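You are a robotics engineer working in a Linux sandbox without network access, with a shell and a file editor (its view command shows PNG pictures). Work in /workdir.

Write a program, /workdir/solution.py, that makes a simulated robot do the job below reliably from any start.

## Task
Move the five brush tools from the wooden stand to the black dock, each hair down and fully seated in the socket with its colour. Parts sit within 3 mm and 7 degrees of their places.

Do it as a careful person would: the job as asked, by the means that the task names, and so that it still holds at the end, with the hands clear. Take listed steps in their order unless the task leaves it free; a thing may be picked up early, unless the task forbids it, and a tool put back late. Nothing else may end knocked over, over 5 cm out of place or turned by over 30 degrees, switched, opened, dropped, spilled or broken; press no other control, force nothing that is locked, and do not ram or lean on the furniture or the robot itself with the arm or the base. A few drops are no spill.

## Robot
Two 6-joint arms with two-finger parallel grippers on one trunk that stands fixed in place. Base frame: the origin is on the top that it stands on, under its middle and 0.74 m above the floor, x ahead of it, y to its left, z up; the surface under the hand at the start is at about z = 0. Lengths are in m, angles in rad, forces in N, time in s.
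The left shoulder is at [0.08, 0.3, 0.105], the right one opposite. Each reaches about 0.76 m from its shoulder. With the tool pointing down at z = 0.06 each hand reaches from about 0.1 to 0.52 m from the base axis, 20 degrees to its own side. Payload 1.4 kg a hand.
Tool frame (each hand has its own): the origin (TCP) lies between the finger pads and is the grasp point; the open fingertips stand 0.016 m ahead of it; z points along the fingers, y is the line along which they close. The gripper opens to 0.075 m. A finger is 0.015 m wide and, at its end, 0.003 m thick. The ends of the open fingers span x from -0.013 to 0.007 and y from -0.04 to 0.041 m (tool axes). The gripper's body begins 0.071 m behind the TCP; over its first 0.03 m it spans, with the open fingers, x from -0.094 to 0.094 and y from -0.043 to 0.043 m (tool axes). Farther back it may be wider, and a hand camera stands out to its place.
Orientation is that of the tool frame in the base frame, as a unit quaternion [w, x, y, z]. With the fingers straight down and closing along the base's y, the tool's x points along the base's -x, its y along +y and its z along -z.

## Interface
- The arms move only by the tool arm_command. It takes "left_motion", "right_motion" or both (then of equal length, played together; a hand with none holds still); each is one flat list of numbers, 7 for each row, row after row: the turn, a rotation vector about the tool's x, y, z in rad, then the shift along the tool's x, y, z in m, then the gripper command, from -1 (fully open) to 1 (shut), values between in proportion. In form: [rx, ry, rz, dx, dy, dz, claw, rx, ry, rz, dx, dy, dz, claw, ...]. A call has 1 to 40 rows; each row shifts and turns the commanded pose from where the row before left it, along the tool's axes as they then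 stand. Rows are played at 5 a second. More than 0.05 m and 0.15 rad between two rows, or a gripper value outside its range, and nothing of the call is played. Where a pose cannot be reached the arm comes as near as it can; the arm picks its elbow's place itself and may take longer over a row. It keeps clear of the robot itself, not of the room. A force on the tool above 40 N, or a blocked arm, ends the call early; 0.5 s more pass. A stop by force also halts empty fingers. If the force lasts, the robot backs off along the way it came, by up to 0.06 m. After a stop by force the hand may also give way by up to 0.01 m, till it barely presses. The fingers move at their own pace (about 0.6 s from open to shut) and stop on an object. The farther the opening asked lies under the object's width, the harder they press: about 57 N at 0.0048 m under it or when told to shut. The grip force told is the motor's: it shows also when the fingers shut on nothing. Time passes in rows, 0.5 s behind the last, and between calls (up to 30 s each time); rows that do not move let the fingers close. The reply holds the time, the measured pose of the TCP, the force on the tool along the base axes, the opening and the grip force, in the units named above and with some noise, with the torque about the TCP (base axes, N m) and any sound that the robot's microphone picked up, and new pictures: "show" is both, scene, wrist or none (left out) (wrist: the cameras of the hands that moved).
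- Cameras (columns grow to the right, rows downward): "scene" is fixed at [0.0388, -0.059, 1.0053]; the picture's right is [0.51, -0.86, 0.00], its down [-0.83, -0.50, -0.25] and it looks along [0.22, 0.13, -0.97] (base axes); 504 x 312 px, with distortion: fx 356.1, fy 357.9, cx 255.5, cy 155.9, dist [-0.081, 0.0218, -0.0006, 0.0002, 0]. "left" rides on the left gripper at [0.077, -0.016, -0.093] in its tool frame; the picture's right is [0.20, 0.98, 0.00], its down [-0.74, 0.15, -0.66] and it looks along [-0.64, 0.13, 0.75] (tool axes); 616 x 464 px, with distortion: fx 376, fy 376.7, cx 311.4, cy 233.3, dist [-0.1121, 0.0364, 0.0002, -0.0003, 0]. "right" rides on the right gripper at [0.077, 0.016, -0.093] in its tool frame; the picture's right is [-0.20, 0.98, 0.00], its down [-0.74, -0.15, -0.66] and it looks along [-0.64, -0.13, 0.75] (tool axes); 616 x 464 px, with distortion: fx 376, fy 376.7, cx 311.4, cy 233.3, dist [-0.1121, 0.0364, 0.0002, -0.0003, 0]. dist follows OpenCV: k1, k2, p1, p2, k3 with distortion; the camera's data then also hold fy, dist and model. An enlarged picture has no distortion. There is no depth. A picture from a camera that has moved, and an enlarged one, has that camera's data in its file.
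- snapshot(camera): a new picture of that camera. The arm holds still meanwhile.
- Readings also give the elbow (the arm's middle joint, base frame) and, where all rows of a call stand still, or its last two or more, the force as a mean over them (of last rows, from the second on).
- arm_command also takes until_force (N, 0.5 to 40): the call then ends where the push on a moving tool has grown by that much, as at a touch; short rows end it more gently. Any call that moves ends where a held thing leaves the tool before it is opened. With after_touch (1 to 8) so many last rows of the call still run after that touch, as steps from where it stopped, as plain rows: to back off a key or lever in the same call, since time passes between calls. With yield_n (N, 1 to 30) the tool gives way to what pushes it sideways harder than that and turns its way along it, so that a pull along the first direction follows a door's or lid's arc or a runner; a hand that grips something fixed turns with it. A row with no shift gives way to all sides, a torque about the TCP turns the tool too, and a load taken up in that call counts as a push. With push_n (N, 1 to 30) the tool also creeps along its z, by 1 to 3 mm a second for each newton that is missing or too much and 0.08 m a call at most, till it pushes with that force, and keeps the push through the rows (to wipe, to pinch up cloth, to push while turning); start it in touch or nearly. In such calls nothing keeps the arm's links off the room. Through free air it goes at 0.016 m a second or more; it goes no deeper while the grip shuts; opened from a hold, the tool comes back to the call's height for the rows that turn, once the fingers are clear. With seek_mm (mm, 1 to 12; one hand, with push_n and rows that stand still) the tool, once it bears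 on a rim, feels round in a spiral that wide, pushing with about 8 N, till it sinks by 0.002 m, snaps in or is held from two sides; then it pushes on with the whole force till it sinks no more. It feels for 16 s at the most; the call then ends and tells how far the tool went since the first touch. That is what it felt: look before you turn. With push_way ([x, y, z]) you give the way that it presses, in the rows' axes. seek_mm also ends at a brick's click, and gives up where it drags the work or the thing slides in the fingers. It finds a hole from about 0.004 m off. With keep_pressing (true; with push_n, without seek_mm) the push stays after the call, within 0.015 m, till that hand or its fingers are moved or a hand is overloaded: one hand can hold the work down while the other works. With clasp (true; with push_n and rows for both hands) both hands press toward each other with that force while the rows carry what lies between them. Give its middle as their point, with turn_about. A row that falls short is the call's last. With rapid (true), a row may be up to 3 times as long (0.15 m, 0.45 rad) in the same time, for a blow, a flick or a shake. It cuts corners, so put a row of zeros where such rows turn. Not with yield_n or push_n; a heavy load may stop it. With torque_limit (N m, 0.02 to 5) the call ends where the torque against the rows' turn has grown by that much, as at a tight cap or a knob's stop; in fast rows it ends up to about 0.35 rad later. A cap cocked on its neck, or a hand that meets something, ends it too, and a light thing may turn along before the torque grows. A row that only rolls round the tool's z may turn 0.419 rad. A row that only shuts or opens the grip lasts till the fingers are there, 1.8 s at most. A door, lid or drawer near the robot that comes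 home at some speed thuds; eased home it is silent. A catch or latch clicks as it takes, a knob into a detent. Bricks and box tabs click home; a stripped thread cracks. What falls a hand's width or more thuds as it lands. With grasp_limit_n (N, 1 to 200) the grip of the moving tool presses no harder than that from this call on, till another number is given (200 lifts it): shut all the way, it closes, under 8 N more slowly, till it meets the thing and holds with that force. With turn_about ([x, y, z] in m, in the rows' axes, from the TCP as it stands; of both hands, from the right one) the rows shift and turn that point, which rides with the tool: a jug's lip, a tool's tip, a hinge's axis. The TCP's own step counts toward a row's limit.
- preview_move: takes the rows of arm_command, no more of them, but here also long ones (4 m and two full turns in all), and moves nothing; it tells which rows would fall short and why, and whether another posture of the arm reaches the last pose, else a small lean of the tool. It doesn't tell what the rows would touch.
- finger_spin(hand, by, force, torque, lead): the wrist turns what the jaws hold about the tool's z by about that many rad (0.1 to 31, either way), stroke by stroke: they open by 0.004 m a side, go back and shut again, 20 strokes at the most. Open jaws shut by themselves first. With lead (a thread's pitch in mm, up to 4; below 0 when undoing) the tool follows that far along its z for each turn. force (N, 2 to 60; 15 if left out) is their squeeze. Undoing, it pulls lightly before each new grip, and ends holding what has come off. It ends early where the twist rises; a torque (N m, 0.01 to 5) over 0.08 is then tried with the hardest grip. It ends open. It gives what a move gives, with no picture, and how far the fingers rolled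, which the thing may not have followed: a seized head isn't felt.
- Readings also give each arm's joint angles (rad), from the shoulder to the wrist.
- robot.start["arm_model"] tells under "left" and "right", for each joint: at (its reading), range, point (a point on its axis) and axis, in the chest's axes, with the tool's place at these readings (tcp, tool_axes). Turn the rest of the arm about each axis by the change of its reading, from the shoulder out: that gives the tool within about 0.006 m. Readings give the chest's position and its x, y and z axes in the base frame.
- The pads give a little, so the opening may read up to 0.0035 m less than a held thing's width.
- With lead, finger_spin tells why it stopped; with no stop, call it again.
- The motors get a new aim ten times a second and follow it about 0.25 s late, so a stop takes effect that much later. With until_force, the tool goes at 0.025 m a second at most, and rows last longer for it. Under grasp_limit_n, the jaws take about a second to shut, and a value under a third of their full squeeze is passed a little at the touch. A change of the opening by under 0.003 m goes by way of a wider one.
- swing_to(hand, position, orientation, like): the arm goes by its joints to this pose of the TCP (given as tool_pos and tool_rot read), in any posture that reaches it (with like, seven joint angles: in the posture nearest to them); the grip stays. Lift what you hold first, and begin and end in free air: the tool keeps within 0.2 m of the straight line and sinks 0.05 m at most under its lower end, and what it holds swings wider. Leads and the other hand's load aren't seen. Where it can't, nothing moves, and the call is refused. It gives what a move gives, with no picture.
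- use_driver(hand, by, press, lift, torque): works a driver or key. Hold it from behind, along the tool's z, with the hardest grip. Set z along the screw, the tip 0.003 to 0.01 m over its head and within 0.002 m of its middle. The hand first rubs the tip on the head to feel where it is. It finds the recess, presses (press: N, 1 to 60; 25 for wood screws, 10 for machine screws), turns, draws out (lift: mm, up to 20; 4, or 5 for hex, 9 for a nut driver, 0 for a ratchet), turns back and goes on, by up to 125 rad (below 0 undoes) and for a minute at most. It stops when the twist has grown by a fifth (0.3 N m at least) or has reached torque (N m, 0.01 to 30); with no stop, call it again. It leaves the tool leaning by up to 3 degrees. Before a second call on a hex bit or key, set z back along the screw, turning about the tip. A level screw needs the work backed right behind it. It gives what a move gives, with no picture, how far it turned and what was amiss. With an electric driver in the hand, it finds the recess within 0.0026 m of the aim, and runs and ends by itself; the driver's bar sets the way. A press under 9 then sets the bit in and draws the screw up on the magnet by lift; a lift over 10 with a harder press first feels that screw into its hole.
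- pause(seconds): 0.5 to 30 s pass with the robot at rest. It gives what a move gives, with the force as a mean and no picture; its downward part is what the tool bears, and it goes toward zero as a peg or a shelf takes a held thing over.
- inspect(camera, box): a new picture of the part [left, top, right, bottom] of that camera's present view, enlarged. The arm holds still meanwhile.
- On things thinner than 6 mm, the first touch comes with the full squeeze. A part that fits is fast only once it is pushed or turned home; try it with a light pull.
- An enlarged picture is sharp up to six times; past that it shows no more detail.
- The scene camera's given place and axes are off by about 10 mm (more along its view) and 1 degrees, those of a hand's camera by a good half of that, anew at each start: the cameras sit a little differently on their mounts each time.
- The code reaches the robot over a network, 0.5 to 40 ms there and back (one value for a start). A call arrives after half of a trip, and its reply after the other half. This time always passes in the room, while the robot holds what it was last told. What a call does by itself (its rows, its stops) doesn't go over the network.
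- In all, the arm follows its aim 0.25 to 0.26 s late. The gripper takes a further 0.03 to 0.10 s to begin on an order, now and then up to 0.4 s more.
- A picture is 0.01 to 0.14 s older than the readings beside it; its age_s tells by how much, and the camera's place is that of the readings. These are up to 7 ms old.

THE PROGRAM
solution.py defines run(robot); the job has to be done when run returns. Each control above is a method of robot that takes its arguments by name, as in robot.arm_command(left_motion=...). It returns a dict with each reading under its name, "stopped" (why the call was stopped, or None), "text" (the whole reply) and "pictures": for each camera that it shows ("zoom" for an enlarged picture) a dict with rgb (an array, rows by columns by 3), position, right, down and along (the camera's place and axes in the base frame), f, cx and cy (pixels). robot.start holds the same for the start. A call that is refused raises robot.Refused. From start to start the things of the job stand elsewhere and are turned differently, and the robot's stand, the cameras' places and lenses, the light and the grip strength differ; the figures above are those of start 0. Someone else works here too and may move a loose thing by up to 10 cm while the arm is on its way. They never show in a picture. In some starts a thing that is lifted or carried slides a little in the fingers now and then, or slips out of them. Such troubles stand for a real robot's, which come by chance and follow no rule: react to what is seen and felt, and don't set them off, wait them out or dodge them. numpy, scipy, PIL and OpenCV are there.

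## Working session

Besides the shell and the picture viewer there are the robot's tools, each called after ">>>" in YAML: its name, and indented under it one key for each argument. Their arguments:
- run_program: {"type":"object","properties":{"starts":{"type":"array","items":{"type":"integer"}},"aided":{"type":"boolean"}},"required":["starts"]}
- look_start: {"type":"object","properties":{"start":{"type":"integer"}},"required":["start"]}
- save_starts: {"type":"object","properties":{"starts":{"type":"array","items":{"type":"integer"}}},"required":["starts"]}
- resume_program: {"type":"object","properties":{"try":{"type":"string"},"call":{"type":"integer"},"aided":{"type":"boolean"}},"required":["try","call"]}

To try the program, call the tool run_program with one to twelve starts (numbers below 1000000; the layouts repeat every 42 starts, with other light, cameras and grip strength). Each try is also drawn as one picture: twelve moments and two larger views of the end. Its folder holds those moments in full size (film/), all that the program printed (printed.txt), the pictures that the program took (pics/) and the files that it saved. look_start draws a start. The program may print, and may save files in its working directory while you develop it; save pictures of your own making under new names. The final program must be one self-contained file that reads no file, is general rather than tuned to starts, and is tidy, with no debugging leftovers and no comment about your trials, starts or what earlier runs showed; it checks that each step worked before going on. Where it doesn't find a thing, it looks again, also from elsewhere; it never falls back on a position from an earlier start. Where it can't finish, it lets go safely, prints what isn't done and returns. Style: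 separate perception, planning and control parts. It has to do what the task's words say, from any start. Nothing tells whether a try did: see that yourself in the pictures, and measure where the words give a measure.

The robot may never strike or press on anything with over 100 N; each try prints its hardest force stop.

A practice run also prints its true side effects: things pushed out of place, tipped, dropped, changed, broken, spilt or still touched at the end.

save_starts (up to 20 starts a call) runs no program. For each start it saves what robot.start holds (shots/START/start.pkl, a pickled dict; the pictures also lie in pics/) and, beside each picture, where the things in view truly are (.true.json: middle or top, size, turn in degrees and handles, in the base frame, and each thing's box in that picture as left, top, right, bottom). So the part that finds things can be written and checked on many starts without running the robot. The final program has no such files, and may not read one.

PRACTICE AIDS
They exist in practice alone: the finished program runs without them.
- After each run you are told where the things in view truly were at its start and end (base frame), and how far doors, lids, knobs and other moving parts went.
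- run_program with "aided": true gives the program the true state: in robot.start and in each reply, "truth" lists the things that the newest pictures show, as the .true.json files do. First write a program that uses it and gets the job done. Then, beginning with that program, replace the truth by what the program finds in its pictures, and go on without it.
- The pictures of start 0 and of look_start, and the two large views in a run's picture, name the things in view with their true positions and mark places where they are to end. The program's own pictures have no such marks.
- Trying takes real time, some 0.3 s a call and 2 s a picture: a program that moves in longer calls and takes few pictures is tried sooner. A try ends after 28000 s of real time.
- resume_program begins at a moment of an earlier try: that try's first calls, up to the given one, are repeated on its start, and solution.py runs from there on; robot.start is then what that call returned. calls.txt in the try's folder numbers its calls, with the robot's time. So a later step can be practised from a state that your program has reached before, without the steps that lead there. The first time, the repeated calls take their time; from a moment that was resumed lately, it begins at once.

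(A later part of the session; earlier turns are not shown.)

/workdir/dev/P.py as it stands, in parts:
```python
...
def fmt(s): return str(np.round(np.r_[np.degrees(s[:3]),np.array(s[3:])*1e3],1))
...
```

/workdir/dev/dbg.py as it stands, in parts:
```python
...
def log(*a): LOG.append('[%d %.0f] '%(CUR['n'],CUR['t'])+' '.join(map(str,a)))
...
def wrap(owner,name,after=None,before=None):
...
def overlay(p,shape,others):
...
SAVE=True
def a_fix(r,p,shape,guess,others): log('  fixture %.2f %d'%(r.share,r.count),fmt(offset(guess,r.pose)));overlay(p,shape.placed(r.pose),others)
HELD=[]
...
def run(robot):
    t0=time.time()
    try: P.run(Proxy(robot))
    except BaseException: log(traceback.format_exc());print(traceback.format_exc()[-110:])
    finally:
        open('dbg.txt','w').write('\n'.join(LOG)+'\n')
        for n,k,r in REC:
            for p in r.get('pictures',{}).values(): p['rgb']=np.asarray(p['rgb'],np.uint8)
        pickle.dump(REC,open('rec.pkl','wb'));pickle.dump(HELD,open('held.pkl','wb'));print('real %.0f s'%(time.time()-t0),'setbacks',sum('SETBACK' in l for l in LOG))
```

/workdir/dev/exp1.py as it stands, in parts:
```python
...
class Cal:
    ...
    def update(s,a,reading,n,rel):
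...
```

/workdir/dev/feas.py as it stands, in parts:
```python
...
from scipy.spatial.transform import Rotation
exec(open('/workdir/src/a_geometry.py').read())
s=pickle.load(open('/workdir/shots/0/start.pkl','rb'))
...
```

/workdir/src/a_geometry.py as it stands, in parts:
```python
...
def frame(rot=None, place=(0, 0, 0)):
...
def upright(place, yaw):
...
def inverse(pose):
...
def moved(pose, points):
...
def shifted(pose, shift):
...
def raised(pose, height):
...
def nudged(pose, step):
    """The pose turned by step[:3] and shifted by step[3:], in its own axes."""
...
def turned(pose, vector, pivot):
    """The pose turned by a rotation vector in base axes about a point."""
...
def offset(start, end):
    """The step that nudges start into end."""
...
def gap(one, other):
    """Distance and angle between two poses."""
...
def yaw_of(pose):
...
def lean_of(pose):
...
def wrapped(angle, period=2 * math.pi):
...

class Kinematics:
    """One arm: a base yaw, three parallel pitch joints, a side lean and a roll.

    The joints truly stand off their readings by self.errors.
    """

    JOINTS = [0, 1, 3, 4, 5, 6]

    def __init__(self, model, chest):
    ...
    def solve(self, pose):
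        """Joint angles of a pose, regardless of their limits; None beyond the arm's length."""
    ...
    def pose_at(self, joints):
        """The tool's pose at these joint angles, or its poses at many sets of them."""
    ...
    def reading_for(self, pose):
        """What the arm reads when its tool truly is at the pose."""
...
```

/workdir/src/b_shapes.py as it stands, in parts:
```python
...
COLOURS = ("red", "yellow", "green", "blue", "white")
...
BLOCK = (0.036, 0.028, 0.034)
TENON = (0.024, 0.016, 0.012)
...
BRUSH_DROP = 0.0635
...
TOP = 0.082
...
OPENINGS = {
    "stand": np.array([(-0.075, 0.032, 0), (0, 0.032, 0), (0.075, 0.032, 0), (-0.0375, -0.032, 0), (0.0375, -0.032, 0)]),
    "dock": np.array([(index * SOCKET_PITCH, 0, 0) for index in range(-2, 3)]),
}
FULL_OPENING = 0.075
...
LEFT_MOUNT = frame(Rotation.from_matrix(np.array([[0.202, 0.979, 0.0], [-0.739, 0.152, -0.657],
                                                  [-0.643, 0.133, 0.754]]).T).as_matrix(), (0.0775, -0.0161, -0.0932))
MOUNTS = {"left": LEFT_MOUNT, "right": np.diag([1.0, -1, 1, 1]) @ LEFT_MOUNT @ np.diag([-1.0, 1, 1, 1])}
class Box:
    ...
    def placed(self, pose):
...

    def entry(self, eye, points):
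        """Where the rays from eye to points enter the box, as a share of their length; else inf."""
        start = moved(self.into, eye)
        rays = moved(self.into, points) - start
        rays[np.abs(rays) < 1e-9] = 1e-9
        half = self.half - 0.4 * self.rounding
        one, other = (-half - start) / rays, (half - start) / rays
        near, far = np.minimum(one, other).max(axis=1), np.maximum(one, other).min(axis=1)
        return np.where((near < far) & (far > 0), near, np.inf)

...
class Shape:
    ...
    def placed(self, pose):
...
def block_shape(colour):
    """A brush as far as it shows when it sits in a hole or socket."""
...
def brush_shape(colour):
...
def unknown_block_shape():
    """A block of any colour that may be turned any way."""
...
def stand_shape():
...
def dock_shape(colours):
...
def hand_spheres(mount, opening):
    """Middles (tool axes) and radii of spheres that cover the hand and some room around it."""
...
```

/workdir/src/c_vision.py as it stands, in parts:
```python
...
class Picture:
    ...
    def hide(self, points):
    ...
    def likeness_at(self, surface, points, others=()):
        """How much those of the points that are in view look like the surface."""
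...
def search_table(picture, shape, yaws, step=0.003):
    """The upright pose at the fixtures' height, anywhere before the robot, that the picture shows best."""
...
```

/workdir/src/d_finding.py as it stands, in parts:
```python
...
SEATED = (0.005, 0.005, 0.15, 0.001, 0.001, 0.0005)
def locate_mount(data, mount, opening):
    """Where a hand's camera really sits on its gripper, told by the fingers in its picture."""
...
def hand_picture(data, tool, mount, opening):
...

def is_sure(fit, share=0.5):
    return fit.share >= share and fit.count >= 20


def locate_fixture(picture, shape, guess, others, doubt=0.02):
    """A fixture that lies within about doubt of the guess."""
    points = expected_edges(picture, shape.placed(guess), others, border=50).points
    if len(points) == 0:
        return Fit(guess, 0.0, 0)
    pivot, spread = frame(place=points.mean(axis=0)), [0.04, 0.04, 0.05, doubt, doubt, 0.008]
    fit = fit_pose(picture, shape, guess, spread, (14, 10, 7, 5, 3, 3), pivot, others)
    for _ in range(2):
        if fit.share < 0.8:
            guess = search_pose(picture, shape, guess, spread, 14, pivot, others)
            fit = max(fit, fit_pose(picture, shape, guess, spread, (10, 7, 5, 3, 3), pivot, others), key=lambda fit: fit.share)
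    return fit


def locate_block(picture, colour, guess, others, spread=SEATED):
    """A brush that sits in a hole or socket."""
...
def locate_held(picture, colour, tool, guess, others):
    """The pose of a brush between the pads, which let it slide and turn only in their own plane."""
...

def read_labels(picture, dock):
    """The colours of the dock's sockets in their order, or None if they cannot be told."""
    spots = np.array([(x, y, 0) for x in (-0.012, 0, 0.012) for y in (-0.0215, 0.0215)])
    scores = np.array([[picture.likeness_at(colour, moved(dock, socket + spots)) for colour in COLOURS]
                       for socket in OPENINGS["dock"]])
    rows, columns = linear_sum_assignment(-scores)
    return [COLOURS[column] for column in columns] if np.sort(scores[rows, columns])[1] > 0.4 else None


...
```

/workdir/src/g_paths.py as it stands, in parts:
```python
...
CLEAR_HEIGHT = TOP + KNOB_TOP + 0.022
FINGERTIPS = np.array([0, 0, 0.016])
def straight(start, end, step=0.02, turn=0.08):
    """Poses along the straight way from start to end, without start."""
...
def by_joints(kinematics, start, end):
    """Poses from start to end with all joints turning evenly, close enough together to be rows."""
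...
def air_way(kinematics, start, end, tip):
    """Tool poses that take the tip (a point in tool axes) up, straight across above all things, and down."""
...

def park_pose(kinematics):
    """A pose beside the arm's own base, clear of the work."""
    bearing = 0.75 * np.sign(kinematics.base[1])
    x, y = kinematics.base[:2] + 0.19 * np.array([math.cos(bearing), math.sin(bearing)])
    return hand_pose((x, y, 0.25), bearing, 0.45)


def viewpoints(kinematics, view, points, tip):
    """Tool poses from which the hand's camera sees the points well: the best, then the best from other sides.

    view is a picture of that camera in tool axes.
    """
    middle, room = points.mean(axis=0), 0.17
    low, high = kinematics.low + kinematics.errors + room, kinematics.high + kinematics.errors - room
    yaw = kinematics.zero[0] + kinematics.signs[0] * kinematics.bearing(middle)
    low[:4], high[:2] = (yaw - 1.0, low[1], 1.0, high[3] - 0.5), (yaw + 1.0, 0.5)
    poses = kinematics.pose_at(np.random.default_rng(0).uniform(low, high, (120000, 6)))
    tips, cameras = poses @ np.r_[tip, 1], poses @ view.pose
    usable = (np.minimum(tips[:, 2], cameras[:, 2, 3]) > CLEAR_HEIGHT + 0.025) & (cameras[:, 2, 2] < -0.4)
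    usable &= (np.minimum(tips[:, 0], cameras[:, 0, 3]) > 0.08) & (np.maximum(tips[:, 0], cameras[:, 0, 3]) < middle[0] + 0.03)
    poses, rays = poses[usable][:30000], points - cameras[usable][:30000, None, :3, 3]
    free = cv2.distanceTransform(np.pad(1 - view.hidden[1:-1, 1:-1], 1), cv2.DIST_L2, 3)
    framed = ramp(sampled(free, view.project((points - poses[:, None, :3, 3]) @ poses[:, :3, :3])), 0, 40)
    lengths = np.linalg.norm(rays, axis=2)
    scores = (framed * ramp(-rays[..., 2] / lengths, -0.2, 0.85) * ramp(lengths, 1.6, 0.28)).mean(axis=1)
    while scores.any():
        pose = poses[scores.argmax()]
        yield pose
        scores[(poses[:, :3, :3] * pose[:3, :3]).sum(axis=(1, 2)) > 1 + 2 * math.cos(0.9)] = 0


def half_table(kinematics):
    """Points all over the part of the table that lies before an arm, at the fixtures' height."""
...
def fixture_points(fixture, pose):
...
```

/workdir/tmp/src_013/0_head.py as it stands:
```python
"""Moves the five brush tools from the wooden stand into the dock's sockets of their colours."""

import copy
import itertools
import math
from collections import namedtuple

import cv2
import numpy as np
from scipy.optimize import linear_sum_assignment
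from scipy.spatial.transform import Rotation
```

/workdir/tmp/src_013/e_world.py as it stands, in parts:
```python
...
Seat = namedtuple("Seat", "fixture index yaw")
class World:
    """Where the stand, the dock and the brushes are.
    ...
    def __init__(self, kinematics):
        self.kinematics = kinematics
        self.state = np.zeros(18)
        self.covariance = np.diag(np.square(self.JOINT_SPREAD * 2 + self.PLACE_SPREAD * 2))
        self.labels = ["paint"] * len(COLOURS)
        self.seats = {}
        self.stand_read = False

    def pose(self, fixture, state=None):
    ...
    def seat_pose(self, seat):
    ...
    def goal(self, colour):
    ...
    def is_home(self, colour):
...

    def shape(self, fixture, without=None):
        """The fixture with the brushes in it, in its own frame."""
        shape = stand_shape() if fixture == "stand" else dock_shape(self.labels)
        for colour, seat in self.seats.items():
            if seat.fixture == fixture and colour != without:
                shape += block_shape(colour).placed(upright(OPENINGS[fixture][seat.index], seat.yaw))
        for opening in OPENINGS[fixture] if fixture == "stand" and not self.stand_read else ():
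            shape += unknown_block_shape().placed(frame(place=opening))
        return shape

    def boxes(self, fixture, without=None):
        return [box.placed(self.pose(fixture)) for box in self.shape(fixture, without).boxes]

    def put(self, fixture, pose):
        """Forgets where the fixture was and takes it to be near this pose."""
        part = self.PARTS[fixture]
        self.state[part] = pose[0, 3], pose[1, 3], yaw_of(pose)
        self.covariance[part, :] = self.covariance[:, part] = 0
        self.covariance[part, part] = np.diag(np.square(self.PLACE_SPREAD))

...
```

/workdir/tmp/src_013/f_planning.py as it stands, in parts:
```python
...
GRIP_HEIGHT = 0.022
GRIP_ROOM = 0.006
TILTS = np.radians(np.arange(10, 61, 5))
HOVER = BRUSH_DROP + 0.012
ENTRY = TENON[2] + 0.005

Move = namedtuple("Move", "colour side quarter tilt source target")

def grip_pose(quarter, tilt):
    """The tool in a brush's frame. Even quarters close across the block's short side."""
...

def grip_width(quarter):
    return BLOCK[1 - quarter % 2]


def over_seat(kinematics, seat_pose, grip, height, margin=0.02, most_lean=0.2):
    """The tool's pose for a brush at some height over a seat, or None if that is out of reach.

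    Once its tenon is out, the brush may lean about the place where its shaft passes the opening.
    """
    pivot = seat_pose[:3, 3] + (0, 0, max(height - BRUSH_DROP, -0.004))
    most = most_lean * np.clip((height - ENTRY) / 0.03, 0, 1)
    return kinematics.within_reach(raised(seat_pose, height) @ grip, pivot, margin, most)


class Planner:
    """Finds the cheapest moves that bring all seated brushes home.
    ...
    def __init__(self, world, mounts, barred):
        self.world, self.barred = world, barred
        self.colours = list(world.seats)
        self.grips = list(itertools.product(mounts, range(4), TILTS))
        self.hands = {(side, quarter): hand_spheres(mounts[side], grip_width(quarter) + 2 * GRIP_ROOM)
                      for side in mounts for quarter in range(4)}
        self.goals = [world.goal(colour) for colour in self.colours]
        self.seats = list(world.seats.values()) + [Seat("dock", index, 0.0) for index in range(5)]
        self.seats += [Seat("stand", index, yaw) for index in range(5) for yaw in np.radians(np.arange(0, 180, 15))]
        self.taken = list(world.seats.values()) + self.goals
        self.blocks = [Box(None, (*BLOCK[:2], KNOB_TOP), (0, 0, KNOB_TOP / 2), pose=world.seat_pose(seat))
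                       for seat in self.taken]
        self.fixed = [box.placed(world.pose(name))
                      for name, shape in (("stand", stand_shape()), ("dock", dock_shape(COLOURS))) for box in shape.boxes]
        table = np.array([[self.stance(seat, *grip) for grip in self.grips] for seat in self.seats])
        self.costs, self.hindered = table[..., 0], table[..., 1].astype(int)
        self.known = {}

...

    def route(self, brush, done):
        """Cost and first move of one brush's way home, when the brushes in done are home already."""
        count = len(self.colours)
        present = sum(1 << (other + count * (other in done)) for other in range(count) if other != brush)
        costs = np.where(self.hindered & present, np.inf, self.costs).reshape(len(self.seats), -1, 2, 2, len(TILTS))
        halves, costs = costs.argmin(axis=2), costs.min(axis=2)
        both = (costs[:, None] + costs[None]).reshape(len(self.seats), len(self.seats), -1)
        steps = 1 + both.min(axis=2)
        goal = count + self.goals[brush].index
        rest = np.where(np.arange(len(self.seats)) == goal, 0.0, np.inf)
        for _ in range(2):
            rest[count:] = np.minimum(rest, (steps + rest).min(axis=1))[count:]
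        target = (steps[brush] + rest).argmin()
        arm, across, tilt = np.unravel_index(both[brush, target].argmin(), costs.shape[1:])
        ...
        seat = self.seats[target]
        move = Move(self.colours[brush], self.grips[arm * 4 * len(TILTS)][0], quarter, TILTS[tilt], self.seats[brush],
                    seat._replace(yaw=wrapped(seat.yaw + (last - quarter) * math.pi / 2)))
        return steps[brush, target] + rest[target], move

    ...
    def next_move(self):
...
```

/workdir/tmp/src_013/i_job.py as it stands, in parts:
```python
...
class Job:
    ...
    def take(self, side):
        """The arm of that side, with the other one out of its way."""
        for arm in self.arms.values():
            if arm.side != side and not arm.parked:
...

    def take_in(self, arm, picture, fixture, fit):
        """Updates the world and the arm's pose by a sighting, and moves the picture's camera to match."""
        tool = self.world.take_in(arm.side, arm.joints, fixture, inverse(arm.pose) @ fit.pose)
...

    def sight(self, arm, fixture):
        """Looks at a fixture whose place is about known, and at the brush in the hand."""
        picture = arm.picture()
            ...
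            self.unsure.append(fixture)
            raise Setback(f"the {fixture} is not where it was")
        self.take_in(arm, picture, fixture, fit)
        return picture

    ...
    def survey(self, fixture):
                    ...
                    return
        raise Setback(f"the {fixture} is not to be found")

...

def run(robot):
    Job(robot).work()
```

```bash
cd /workdir; python3 - <<'E'
p='src/g_paths.py';s=open(p).read()
s=s.replace('''    usable &= (np.minimum(tips[:, 0], cameras[:, 0, 3]) > 0.08) & (np.maximum(tips[:, 0], cameras[:, 0, 3]) < middle[0] + 0.03)
''','''    for x, y in (tips[:, :2].T, cameras[:, :2, 3].T):
        usable &= (0.08 < x) & (x < middle[0] + 0.03) & (np.hypot(x, y) > 0.15)
''')
s=s.replace('''def park_pose(''','''def before_seat(kinematics, seat_pose, grip, height):
    """A pose above a seat and so far back from it, if reach allows, that the hand's camera has it in view."""
    tool = seat_pose @ grip
    back = -np.cross(tool[:3, 1], (0, 0, 1))
    height = max(height, CLEAR_HEIGHT + 0.005 - moved(tool, LEFT_MOUNT[:3, 3])[2])
    for distance in (0.055, 0.04, 0.025, 0.01, 0.0):
        pose = over_seat(kinematics, shifted(seat_pose, distance * back), grip, height)
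        if pose is not None:
            break
    return pose


def park_pose(''')
open(p,'w').write(s)

p='src/f_planning.py';s=open(p).read()
s=s.replace('''    Once its tenon is out, the brush may lean about the place where its shaft passes the opening.
    """
    pivot = seat_pose[:3, 3] + (0, 0, max(height - BRUSH_DROP, -0.004))
    most = most_lean * np.clip((height - ENTRY) / 0.03, 0, 1)
''','''    The brush may lean about the place where it passes the opening: a little, and more once its tenon is out.
    """
    pivot = seat_pose[:3, 3] + (0, 0, max(height - BRUSH_DROP, -0.004))
    most = np.interp(height, (ENTRY, ENTRY + 0.03), (0.05, most_lean))
''')
old=s[s.index('        self.hands = {'):s.index('        self.goals = ')]
s=s.replace(old,'''        self.hands = {(side, across): hand_spheres(mounts[side], grip_width(across) + 2 * GRIP_ROOM)
                      for side in mounts for across in (0, 1)}
''')
old=s[s.index('        table = np.array'):s.index('    def route')]
s=s.replace(old,'''        table = np.array([[self.stance(seat, side, grip_pose(quarter, tilt)) for side, quarter, tilt in self.grips]
                          for seat in self.seats])
        self.costs, self.hindered = table[..., 0], table[..., 1].astype(int)
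        self.known = {}

    def stance(self, seat, side, grip, least_margin=0.05):
        """What a grip at a seat costs, and as bits which of the taken seats would be in its way."""
        kinematics, pose, across = self.world.kinematics[side], self.world.seat_pose(seat), grip_across(grip)
        margin = min(kinematics.margin(raised(pose, height) @ grip) for height in (ENTRY, 0))
        if margin < least_margin or over_seat(kinematics, pose, grip, HOVER, least_margin, 0.1) is None:
            return np.inf, 0
        middles, radii = self.hands[side, across]
        middles = moved(pose @ grip, middles)
        if any((box.distance(middles) < radii).any() for box in self.fixed):
            return np.inf, 0
        hindered = sum(1 << bit for bit, (other, box) in enumerate(zip(self.taken, self.blocks))
                       if other[:2] == seat[:2] or (box.distance(middles) < radii).any())
        tilt = math.acos(-grip[2, 2])
        cost = 0.7 * max(0.0, tilt - 0.4) ** 2 + 0.1 * abs(tilt - 0.35) + 2.0 * max(0.0, 0.16 - margin)
        return cost + 0.5 * self.barred.count((seat[:2], side, across)), hindered

    def refuge(self, colour, side, grip):
        """The best free seat for a brush that is held with this grip, or None."""
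        options = [(np.inf, None)]
        for seat, turn in itertools.product(self.seats[len(self.colours):], (0, math.pi)):
            seat = seat._replace(yaw=seat.yaw + turn)
            cost, hindered = self.stance(seat, side, grip, -0.01)
            if hindered % (1 << len(self.colours)) == 0:
                options.append((cost + (seat[:2] != self.world.goal(colour)[:2]) + 0.3 * (seat.fixture == "dock"), seat))
        return min(options, key=lambda option: option[0])[1]

''')
s=s.replace('''def grip_width(quarter):
    return BLOCK[1 - quarter % 2]
''','''def grip_across(grip):
    return int(abs(grip[0, 1]) > abs(grip[1, 1]))


def grip_width(across):
    return BLOCK[1 - across]
''')
s=s.replace('Move = namedtuple("Move", "colour side quarter tilt source target")','Move = namedtuple("Move", "colour side grip target")')
s=s.replace('''        move = Move(self.colours[brush], self.grips[arm * 4 * len(TILTS)][0], quarter, TILTS[tilt], self.seats[brush],
                    seat._replace(yaw=wrapped(seat.yaw + (last - quarter) * math.pi / 2)))''','''        move = Move(self.colours[brush], self.grips[arm * 4 * len(TILTS)][0], grip_pose(quarter, TILTS[tilt]),
                    seat._replace(yaw=wrapped(seat.yaw + (last - quarter) * math.pi / 2)))''')
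open(p,'w').write(s)

p='src/e_world.py';s=open(p).read()
s=s.replace('''        self.stand_read = False
''','''        self.found = set()
''')
s=s.replace('''fixture == "stand" and not self.stand_read else''','''fixture == "stand" and fixture not in self.found else''')
s=s.replace('''        return [box.placed(self.pose(fixture)) for box in self.shape(fixture, without).boxes]
''','''        """What of a fixture and its brushes may hide other things."""
        boxes = self.shape(fixture, without).boxes if fixture in self.found else []
        return [box.placed(self.pose(fixture)) for box in boxes]
''')
s=s.replace('''        part = self.PARTS[fixture]
        self.state[part] =''','''        part = self.PARTS[fixture]
        self.found.add(fixture)
        self.state[part] =''')
s=s.replace('''    def shape(self, fixture, without=None):''','''    def colours_in(self, fixture):
        return [colour for colour, seat in self.seats.items() if seat.fixture == fixture]

    def shape(self, fixture, without=None):''')
open(p,'w').write(s)

p='src/d_finding.py';s=open(p).read()
old=s[s.index('def is_sure'):s.index('def locate_fixture')]
s=s.replace(old,'''def is_sure(fit, share):
    return fit.share >= share and fit.count >= 15


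''')
old=s[s.index('def read_labels'):]
s=s.replace(old,'''def read_labels(picture, dock, others):
    """The colours of the dock's sockets in their order, or None if they cannot be told."""
    spots = np.array([(x, y, 0) for x in (-0.012, 0, 0.012) for y in (-0.0215, 0.0215)])
    scores = np.array([[picture.likeness_at(colour, moved(dock, socket + spots), others) for colour in COLOURS]
                       for socket in OPENINGS["dock"]])
    rows, columns = linear_sum_assignment(-scores)
    return [COLOURS[column] for column in columns] if scores[rows, columns].min() > 0.3 else None


def read_blocks(picture, fixture, pose, colours, spread, others):
    """Which of these brushes sit in the openings of a fixture: {colour: (index, yaw)}."""
    places = [pose @ frame(place=opening) for opening in OPENINGS[fixture]]
    spots = np.array([point for point, _ in unknown_block_shape().spots])
    scores = np.array([[picture.likeness_at(colour, moved(place, spots), others) for colour in colours] for place in places])
    filled = [(index, colours[column]) for index, column in zip(*linear_sum_assignment(-scores))
              if scores[index, column] > 0.25]
    found = {}
    for index, colour in filled:
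        around = [unknown_block_shape().boxes[0].placed(places[other]) for other, _ in filled if other != index]
        yaws = np.radians(np.arange(0, 180, 20)) if fixture == "stand" else [0.0]
        fits = [locate_block(picture, colour, places[index] @ upright((0, 0, 0), yaw), around + others, spread) for yaw in yaws]
        fit = max(fits, key=lambda fit: fit.share)
        if fit.share > 0.5 and fit.count >= 8:
            found[colour] = int(index), yaw_of(inverse(pose) @ fit.pose) if fixture == "stand" else 0.0
    return found


def read_fixture(picture, fixture, bare, pose, colours, others):
    """The fixture of this bare shape near the pose, and the brushes in it: each helps to place the other."""
    for spread in ((0.03, 0.03, 0.15, 0.004, 0.004, 0.003), SEATED):
        blocks, shape = read_blocks(picture, fixture, pose, colours, spread, others), bare
        for colour, (index, yaw) in blocks.items():
            shape += block_shape(colour).placed(upright(OPENINGS[fixture][index], yaw))
        fit = locate_fixture(picture, shape, pose, others)
        pose = fit.pose
    return fit, blocks
''')
open(p,'w').write(s)
E
cat > src/h_arm.py <<'E'
# ---------------------------------------------------------------- control: one arm

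class Setback(Exception):
    """A step did not work out, so the world has to be looked at and planned for anew."""


class Arm:
    """Moves one arm. Its methods take and give true poses, as far as the cameras have told them."""

    def __init__(self, robot, side):
        self.robot, self.side, self.reply = robot, side, robot.start
        self.kinematics = Kinematics(robot.start["arm_model"][side], np.array(robot.start["chest position"]))
        self.mount, self.mount_share = MOUNTS[side], 0.0
        self.command, self.claw = self.read_pose, -1.0
        self.correction = np.eye(4)
        self.colour = self.load = None  # the brush in the hand, and its pose in tool axes
        self.parked = False

    def reading(self, name):
        return self.reply[f"{self.side}_{name}"]

    @property
    def read_pose(self):
        w, x, y, z = self.reading("tool_rot")
        return frame(Rotation.from_quat([x, y, z, w]).as_matrix(), self.reading("tool_pos"))

    @property
    def joints(self):
        return self.kinematics.solve(self.read_pose)

    @property
    def pose(self):
        return self.correction @ self.kinematics.pose_at(self.joints + self.kinematics.errors)

    @property
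    def opening(self):
        return self.reading("opening")

    @property
    def tip(self):
        """The point of the hand or its brush that reaches farthest down, in tool axes."""
        return FINGERTIPS if self.load is None else moved(self.load, (0, 0, -BRUSH_DROP))

    def aim(self, pose):
        """The command that brings the tool to a true pose."""
        pose = None if pose is None else inverse(self.correction) @ pose
        if pose is None or self.kinematics.margin(pose) < -0.01:
            raise Setback("a pose is out of reach")
        return self.kinematics.reading_for(pose)

    def play(self, commands, **options):
        """Plays the commands as rows. Returns why the arm stopped early, or None."""
        self.parked, stopped = False, None
        while commands and not stopped:
            rows = []
            for command in commands[:40]:
                rows += [*map(float, offset(self.command, command)), self.claw]
                self.command = command
            try:
                self.reply = self.robot.arm_command(**{f"{self.side}_motion": rows}, **options)
                commands, stopped = commands[40:], self.reply["stopped"]
            except self.robot.Refused as refusal:
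                stopped = str(refusal)
        if stopped:
            self.command = self.read_pose
        if self.load is not None and self.opening < BLOCK[1] - 0.006:
            colour, self.colour, self.load = self.colour, None, None
            raise Setback(f"the {colour} brush has slipped out of the fingers")
        return stopped

    def follow(self, poses, **options):
        commands = [self.command]
        for pose in poses:
            commands += by_joints(self.kinematics, commands[-1], self.aim(pose))
        stopped = self.play(commands[1:], **options)
        if stopped:
            raise Setback(stopped)

    def travel(self, pose):
        """Goes to the pose over the tops of all things."""
        start, self.correction = self.pose, np.eye(4)
        self.aim(pose)
        self.follow(air_way(self.kinematics, start, pose, self.tip))
        if np.greater(gap(self.command, self.read_pose), (0.008, 0.05)).any():
            self.command = self.read_pose

    def rise(self, height):
        """Goes straight up until the brush in the hand, or one that it might hold, is so high over the fixtures."""
        brush = frame(place=self.pose[:3, 3] - (0, 0, GRIP_HEIGHT)) if self.load is None else self.pose @ self.load
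        grip, now = inverse(brush) @ self.pose, brush[2, 3] - TOP
        if now < height - 0.002:
            heights = np.linspace(now, height, 3 + int((height - now) / 0.015))[1:]
            poses = (over_seat(self.kinematics, raised(brush, -now), grip, step, 0.0) for step in heights)
            self.follow(itertools.takewhile(lambda pose: pose is not None, poses))

    def settle(self, pose, point=(0, 0, 0), tolerance=0.0007):
        """Works off what friction leaves between the tool and the pose, judged at a point in tool axes."""
        aim = self.aim(pose)
        for _ in range(5):
            miss = (moved(self.pose, point) - moved(pose, point)) * (1, 1, 0.5)
            if np.linalg.norm(miss) < tolerance and gap(self.pose, pose)[1] < 0.015:
                return
            if self.play(straight(self.command, nudged(self.command, 0.7 * offset(self.read_pose, aim)))):
                return

    def set_opening(self, opening):
        """Sets the opening for the moves to come."""
        self.claw = float(np.clip(1 - 2 * opening / FULL_OPENING, -1, 1))

    def work_fingers(self, opening):
        self.set_opening(opening)
        self.play([self.command] * 3)

    def park(self):
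        if not self.parked:
            self.travel(park_pose(self.kinematics))
            self.parked = True

    def view(self):
        """A picture in tool axes that tells what the fingers and their brush hide."""
        view = hand_picture(self.robot.start["pictures"][self.side], np.eye(4), self.mount, self.opening)
        for box in () if self.load is None else brush_shape(self.colour).placed(self.load).boxes:
            view.hide(box.corners())
        return view

    def picture(self):
        data = self.robot.snapshot(camera=self.side)["pictures"][self.side]
        if self.opening > FULL_OPENING - 0.002 and self.mount_share < 0.93:
            fit = locate_mount(data, MOUNTS[self.side], self.opening)
            if fit.share > self.mount_share:
                self.mount, self.mount_share = fit.pose, fit.share
        return hand_picture(data, self.pose, self.mount, self.opening)
E
cat > src/i_lookout.py <<'E'
# ---------------------------------------------------------------- control: looking

OTHER = {"left": "right", "right": "left", "stand": "dock", "dock": "stand"}
LEAST_SCORE = 0.2
SURE_FIXTURE = 0.62
SURE_BLOCK = 0.4


class Lookout:
    """Points the hands' cameras at things and keeps the world up to date."""

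    def __init__(self, arms, world):
        self.arms, self.world = arms, world
        self.unsure = {"dock", "stand"}

    def take(self, side):
        """The arm of that side, with the other one out of its way."""
        self.arms[OTHER[side]].park()
        return self.arms[side]

    def missing(self):
        held = [arm.colour for arm in self.arms.values()]
        return [colour for colour in COLOURS if colour not in self.world.seats and colour not in held]

    def look_at(self, side, points, choice):
        """A picture of the points from the best viewpoint, or from one of the next best; None if there is none."""
        arm = self.arms[side]
        pose = next(itertools.islice(viewpoints(arm.kinematics, arm.view(), points, arm.tip), choice, None), None)
        if pose is None:
            return None
        if arm.load is None:
            arm.set_opening(FULL_OPENING)
        self.take(side).travel(pose)
        return arm.picture()

    def obstacles(self, arm, fixture):
        """What may hide parts of a fixture from a hand's camera."""
        held = [] if arm.load is None else brush_shape(arm.colour).placed(arm.pose @ arm.load).boxes
        return held + self.world.boxes(OTHER[fixture])

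    def take_in(self, arm, picture, fixture, fit):
        """Updates the world and the arm's pose by a sighting, and moves the picture's camera to match."""
        tool = self.world.take_in(arm.side, arm.joints, fixture, inverse(arm.pose) @ fit.pose)
        arm.correction = tool @ inverse(arm.pose) @ arm.correction
        picture.pose = tool @ arm.mount

    def sight(self, arm, fixture):
        """Looks at a fixture whose place is about known, and at the brush in the hand."""
        picture, world = arm.picture(), self.world
        if arm.load is not None:
            brush = locate_held(picture, arm.colour, arm.pose, arm.pose @ arm.load, world.boxes(fixture))
            arm.load = inverse(arm.pose) @ brush
        fit = locate_fixture(picture, world.shape(fixture), world.pose(fixture), self.obstacles(arm, fixture))
        if not is_sure(fit, SURE_FIXTURE):
            self.unsure.add(fixture)
            raise Setback(f"the {fixture} is not where it was")
        self.take_in(arm, picture, fixture, fit)
        return picture

    def sight_block(self, arm, colour, spread=SEATED):
        """The pose of a brush that the hand is close to and that should be in its seat."""
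        world, seat = self.world, self.world.seats[colour]
        picture = self.sight(arm, seat.fixture)
        fit = locate_block(picture, colour, world.seat_pose(seat), world.boxes(seat.fixture, colour), spread)
        if not is_sure(fit, SURE_BLOCK):
            self.unsure.add(seat.fixture)
            raise Setback(f"the {colour} brush is not where it was")
        if seat.fixture == "stand":
            world.seats[colour] = seat._replace(yaw=yaw_of(inverse(world.pose("stand")) @ fit.pose))
        return fit.pose

    def search(self, picture, fixture):
        """Where on the table a picture shows the fixture, or None."""
        if picture is None:
            return None
        if fixture in self.world.found:
            yaws = yaw_of(self.world.pose(fixture)) + np.radians(np.arange(-80, 80, 2))
        else:
            yaws = np.radians(np.arange(-180, 180 if fixture == "stand" else 0, 2))
        score, pose = search_table(picture, self.world.shape(fixture), yaws)
        return pose if score > LEAST_SCORE else None

    def clues(self, fixture):
        """Places where the fixture may be: where it was, then where views over the whole table show it."""
        sides = ["left", "right"]
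        if fixture in self.world.found:
            yield self.world.pose(fixture)
        elif OTHER[fixture] in self.world.found and self.world.pose(OTHER[fixture])[1, 3] > 0:
            sides.reverse()
        for choice, side in itertools.product(range(3), sides):
            pose = self.search(self.look_at(side, half_table(self.arms[side].kinematics), choice), fixture)
            if pose is not None:
                yield pose

    def survey(self, fixture):
        """Finds a fixture and the brushes in it. A brush that shows from no side counts as missing."""
        world = self.world
        colours = world.colours_in(fixture) + self.missing()
        expected = set(colours if fixture == "stand" else world.colours_in(fixture))
        for guess in self.clues(fixture):
            readings = []
            for choice in range(3):
                side = "left" if guess[1, 3] > 0 else "right"
                picture = self.look_at(side, fixture_points(fixture, guess), choice)
                guess = self.search(picture, fixture)
                if guess is None:
                    break
                blocks = self.read(self.arms[side], picture, fixture, guess, colours)
                readings += [] if blocks is None else [blocks]
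                if readings and expected <= set().union(*readings):
                    break
            if readings:
                world.seats = {colour: seat for colour, seat in world.seats.items() if seat.fixture != fixture}
                world.seats.update({colour: Seat(fixture, *place) for blocks in readings for colour, place in blocks.items()})
                self.unsure.discard(fixture)
                return
        raise Setback(f"the {fixture} is not to be found")

    def read(self, arm, picture, fixture, guess, colours):
        """Takes in the fixture that a picture shows near the guess. Returns its brushes, or None if it is unclear."""
        world, others = self.world, self.obstacles(arm, fixture)
        pose, labels = locate_fixture(picture, world.shape(fixture), guess, others, 0.008).pose, world.labels
        if fixture == "dock" and fixture not in world.found:
            labels = read_labels(picture, pose, others)
            if labels is None:
                return None
        bare = stand_shape() if fixture == "stand" else dock_shape(labels)
        fit, blocks = read_fixture(picture, fixture, bare, pose, colours, others)
        if not is_sure(fit, SURE_FIXTURE):
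            return None
        world.labels = labels
        world.put(fixture, fit.pose)
        self.take_in(arm, picture, fixture, fit)
        return blocks
E
rm src/i_job.py
cat > src/j_job.py <<'E'
# ---------------------------------------------------------------- control: the job

MOST_STEPS = 40
TOUCH = 15.0
ASKEW = (0.05, 0.05, 0.05, 0.001, 0.001, 0.006)


class Job:
    """Takes the brushes one by one to their sockets, planning anew after every move and every setback."""

    def __init__(self, robot):
        self.arms = {side: Arm(robot, side) for side in MOUNTS}
        self.world = World({side: arm.kinematics for side, arm in self.arms.items()})
        self.lookout = Lookout(self.arms, self.world)
        self.barred, self.stance = [], None
        self.checked = False

    def grasp(self, arm, colour, block, grip):
        """Lowers the open fingers around a block and shuts them on it."""
        pose = over_seat(arm.kinematics, block, grip, 0.0, 0.0)
        arm.aim(pose)
        arm.follow(straight(arm.pose, pose), until_force=TOUCH)
        arm.settle(pose, tolerance=0.001)
        arm.work_fingers(0)
        width = grip_width(grip_across(grip))
        if abs(arm.opening - width + 0.001) > 0.003:
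            arm.work_fingers(width + 2 * GRIP_ROOM)
            raise Setback(f"the {colour} brush is not in the fingers")
        arm.colour, arm.load = colour, centred(inverse(arm.pose) @ block)
        del self.world.seats[colour]

    def pick(self, arm, colour, grip):
        seat = self.world.seats[colour]
        self.stance = seat[:2], arm.side, grip_across(grip)
        arm.set_opening(grip_width(grip_across(grip)) + 2 * GRIP_ROOM)
        arm.travel(before_seat(arm.kinematics, self.world.seat_pose(seat), grip, 0.06))
        block = self.lookout.sight_block(arm, colour)
        height = min(0.08, arm.pose[2, 3] - TOP - GRIP_HEIGHT)
        above, around = (over_seat(arm.kinematics, block, grip, step, 0.0) for step in (height, 0.025))
        arm.follow([above])
        arm.follow([around], until_force=TOUCH)
        arm.settle(around, tolerance=0.002)
        self.grasp(arm, colour, self.lookout.sight_block(arm, colour), grip)
        arm.rise(HOVER)

    def over(self, arm, seat, height):
        return over_seat(arm.kinematics, self.world.seat_pose(seat), inverse(arm.load), height, 0.01)

    def thread(self, arm, seat):
        """Brings the brush's hair and shaft down through the opening."""
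        arm.travel(before_seat(arm.kinematics, self.world.seat_pose(seat), inverse(arm.load), HOVER + 0.004))
        self.lookout.sight(arm, seat.fixture)
        arm.aim(self.over(arm, seat, ENTRY))
        pose = self.over(arm, seat, HOVER - 0.003)
        arm.follow([pose])
        arm.settle(pose, arm.tip, 0.0015)
        arm.follow([self.over(arm, seat, height) for height in (0.06, 0.045, 0.03, ENTRY)], until_force=TOUCH)

    def push_home(self, arm, seat):
        """Lowers the tenon into the opening. Where it meets the rim, it tries a little ahead and behind."""
        for shift in (0, 0, 0.0025, -0.0025):
            self.lookout.sight(arm, seat.fixture)
            pose = self.over(arm, seat, ENTRY)
            arm.aim(pose)
            arm.settle(shifted(pose, shift * heading_of(pose)), moved(arm.load, (0, 0, -TENON[2])))
            arm.play(straight(arm.command, raised(arm.command, -ENTRY - 0.002), 0.004), until_force=TOUCH)
            if (arm.pose @ arm.load)[2, 3] - TOP < 0.002:
                return
            arm.rise(ENTRY + 0.002)
        raise Setback(f"the {arm.colour} brush does not go in")

    def place(self, arm, seat):
        """Seats the brush, lets go and looks at it; if it stands askew, it is gripped and seated again."""
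        colour = arm.colour
        self.stance = seat[:2], arm.side, grip_across(inverse(arm.load))
        self.thread(arm, seat)
        for _ in range(3):
            self.push_home(arm, seat)
            grip, arm.colour, arm.load = inverse(arm.load), None, None
            self.world.seats[colour] = seat
            arm.play([arm.read_pose])
            arm.work_fingers(arm.opening + 2 * GRIP_ROOM)
            arm.rise(0.03)
            block = self.lookout.sight_block(arm, colour, ASKEW)
            if block[2, 3] - TOP < 0.002 and lean_of(block) < 0.06:
                return
            self.grasp(arm, colour, block, grip)
            arm.rise(ENTRY + 0.002)
        raise Setback(f"the {colour} brush does not stay seated")

    def step(self):
        """Does what is next to do. Returns False if nothing is left that can be done."""
        for fixture in sorted(self.lookout.unsure, reverse=True):
            self.lookout.survey(fixture)
        planner = Planner(self.world, {side: arm.mount for side, arm in self.arms.items()}, self.barred)
        for arm in self.arms.values():
            if arm.load is not None:
                seat = planner.refuge(arm.colour, arm.side, inverse(arm.load))
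                if seat is not None:
                    self.place(self.lookout.take(arm.side), seat)
                return seat is not None
        move = planner.next_move()
        if move is not None:
            self.checked, arm = False, self.lookout.take(move.side)
            self.pick(arm, move.colour, move.grip)
            self.place(arm, move.target)
        elif not self.checked:
            self.checked = True
            self.lookout.unsure.update(("dock", "stand") if self.lookout.missing() else ("dock",))
        else:
            return False
        return True

    def withdraw(self):
        """Takes the hands up and out of whatever they are at."""
        for arm in self.arms.values():
            with contextlib.suppress(Setback):
                arm.rise(0.06 if arm.load is None else HOVER)

    def work(self):
        for _ in range(MOST_STEPS):
            try:
                if not self.step():
                    break
            except Setback as setback:
                print(f"Trying again: {setback}")
                self.barred.append(self.stance)
                self.withdraw()
        for arm in self.arms.values():
            arm.park()
        left = [colour for colour in COLOURS if not self.world.is_home(colour)]
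        print(f"Not in the dock: {', '.join(left)}" if left else "All five brushes are seated in their sockets.")


def run(robot):
    Job(robot).work()
E
python3 - <<'E'
p='/workdir/src/0_head.py';s=open(p).read();s=s.replace('import copy','import contextlib\nimport copy');open(p,'w').write(s)
p='/workdir/src/a_geometry.py';s=open(p).read()
s=s.replace('''class Kinematics:''','''def heading_of(tool):
    """The level direction away from the hand's camera, across the line along which the fingers close."""
    return np.cross(tool[:3, 1], (0, 0, 1))


class Kinematics:''');open(p,'w').write(s)
p='/workdir/src/g_paths.py';s=open(p).read()
s=s.replace('''    back = -np.cross(tool[:3, 1], (0, 0, 1))
''','').replace('distance * back','-distance * heading_of(tool)');open(p,'w').write(s)
p='/workdir/src/b_shapes.py';s=open(p).read()
s=s.replace('''    def entry(self''','''    def corners(self):
        return moved(self.pose, np.array(list(itertools.product((-1, 1), repeat=3))) * self.half)

    def entry(self''');open(p,'w').write(s)
p='/workdir/src/f_planning.py';s=open(p).read()
s=s.replace('''def over_seat(''','''def centred(load):
    """A brush's pose in tool axes once the pads have squared it up between them."""
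    normal = load[:3, np.abs(load[1, :2]).argmax()]
    load = turned(load, np.cross(normal * np.sign(normal[1]), (0, 1, 0)), np.zeros(3))
    return shifted(load, (0, -load[1, 3], 0))


def over_seat(''');open(p,'w').write(s)
p='/workdir/dev/dbg.py';s=open(p).read()
old=s[s.index('def a_fix'):s.index('def run(robot)')]
s=s.replace(old,'''def a_fix(r,p,shape,guess,others,*a): log('  fixture %.2f %d'%(r.share,r.count),fmt(offset(guess,r.pose)));p._im=None;overlay(p,shape.placed(r.pose),others);FIX.append((CUR['n'],p.pose,p.hidden.astype(bool),shape,guess,others,tuple(r)))
HELD=[];FIX=[]
def a_held(r,p,c,tool,guess,others):
    tr=[(x['centre'],x['tilt']) for x in REC[-1][2].get('truth',[]) if x['name'].startswith(c)]
    log('  held',fmt(offset(tool,r@inverse(guess)@tool)),'lean %.1f'%np.degrees(lean_of(r)),tr)
    HELD.append((CUR['n'],c,inverse(tool)@p.pose,tool,inverse(tool)@guess,CUR.get('G')))
wrap(P.Job,'grasp',after=lambda r,job,arm,*a:CUR.update(G=arm.load))
def a_block(r,p,c,guess,others,*a):
    if not CUR.get('quiet'): log('  block',c,'%.2f %d'%(r.share,r.count),fmt(offset(guess,r.pose)))
def b_rb(*a): CUR['quiet']=1
def a_rb(r,*a): CUR['quiet']=0;log('  blocks',{c:(int(i),round(np.degrees(f)%180)) for c,(i,f) in r.items()})
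def a_play(r,arm,cmds,**k): log('    play',arm.side[0],len(cmds),'z %.4f'%arm.pose[2,3],'lag',fmt(np.r_[offset(arm.command,arm.read_pose)[:3],arm.read_pose[:3,3]-arm.command[:3,3]]),arm.reading('wrist_force'),arm.opening,k or '')
def a_settle(r,arm,pose,point=(0,0,0),*a,**k): log('  settled',np.round((moved(arm.pose,point)-moved(pose,point))*1e3,1),'%.1f'%np.degrees(gap(arm.pose,pose)[1]))
wrap(P,'locate_fixture',a_fix);wrap(P,'locate_held',a_held);wrap(P,'locate_block',a_block);wrap(P,'read_blocks',a_rb,b_rb)
wrap(P,'locate_mount',lambda r,d,m,o:log('  mount %.2f'%r.share,fmt(offset(m,r.pose))))
wrap(P,'search_table',lambda r,*a:log('  table %.2f'%r[0],np.round(r[1][:2,3],3).tolist(),'%.0f'%np.degrees(yaw_of(r[1]))))
wrap(P,'read_labels',lambda r,*a:log('  labels',r))
wrap(P.Planner,'next_move',lambda m,*a:log('MOVE',m and (m.colour,m.side,grip_across(m.grip),round(np.degrees(math.acos(-m.grip[2,2]))),m.target.fixture,int(m.target.index))))
wrap(P.Planner,'refuge',lambda m,*a:log('REFUGE',m))
wrap(P.Arm,'play',a_play);wrap(P.Arm,'settle',a_settle)
for n in('travel','aim','follow'): wrap(P.Arm,n)
for C in(P.Job,P.Lookout):
  for n in dir(C):
    if n[0]!='_' and n not in('take','take_in','over','missing','obstacles','search','clues','step','read','work') and callable(getattr(C,n)): wrap(C,n,before=functools.partial(lambda n,*a,**k:log(n.upper(),*[x for x in a if isinstance(x,(str,int))]),n))
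''')
s=s.replace("pickle.dump(HELD,open('held.pkl','wb'));","pickle.dump(HELD,open('held.pkl','wb'));pickle.dump([(*x[:2],np.packbits(x[2]),*x[3:]) for x in FIX],open('fix.pkl','wb'));")
open(p,'w').write(s)
E
cat solution.py; df -h /workdir | tail -1; du -sh runs
```

```text
import sys
sys.path.insert(0,'/workdir/dev')
from dbg import run
/dev/vda        252G  2.5G   79G   4% /
773M	runs
```

>>> run_program:
  starts: [4]
  aided: true

```text
start 4: the program ran to its end; ended at 557 s after 274 calls; force stops 0; side effects: none; picture: runs/014_start4/film.png
truly, at the start (base frame, m): yellow brush tool middle [0.366, 0.325, 0.071], turned -88.0 degrees; blue brush tool middle [0.25, 0.266, 0.071], turned -173.0 degrees; red brush tool middle [0.324, 0.262, 0.071], turned -43.0 degrees; white brush tool middle [0.292, 0.329, 0.071], turned -143.0 degrees; green brush tool middle [0.283, 0.2, 0.071], turned -63.0 degrees; drying stand middle [0.298, 0.28, 0.041], turned -123.0 degrees; leaflet middle [0.574, 0.076, 0.133], turned -95.0 degrees
truly, at the end (base frame, m): yellow brush tool middle [0.275, -0.032, 0.071], turned -90.0 degrees; red brush tool middle [0.275, 0.026, 0.071], turned -90.0 degrees; green brush tool middle [0.275, -0.09, 0.071], turned -90.0 degrees; drying stand middle [0.298, 0.28, 0.041], turned -123.0 degrees
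Trying again: the dock is not where it was
Trying again: the dock is not where it was
Trying again: the dock is not where it was
Trying again: the dock is not where it was
Trying again: the dock is not where it was
Trying again: the dock is not where it was
Trying again: the white brush has slipped out of the fingers
Trying again: stopped in row 1 (right hand): the held thing left the tool; the commanded pose is now the measured one
Not in the dock: white
real 472 s setbacks 8
```

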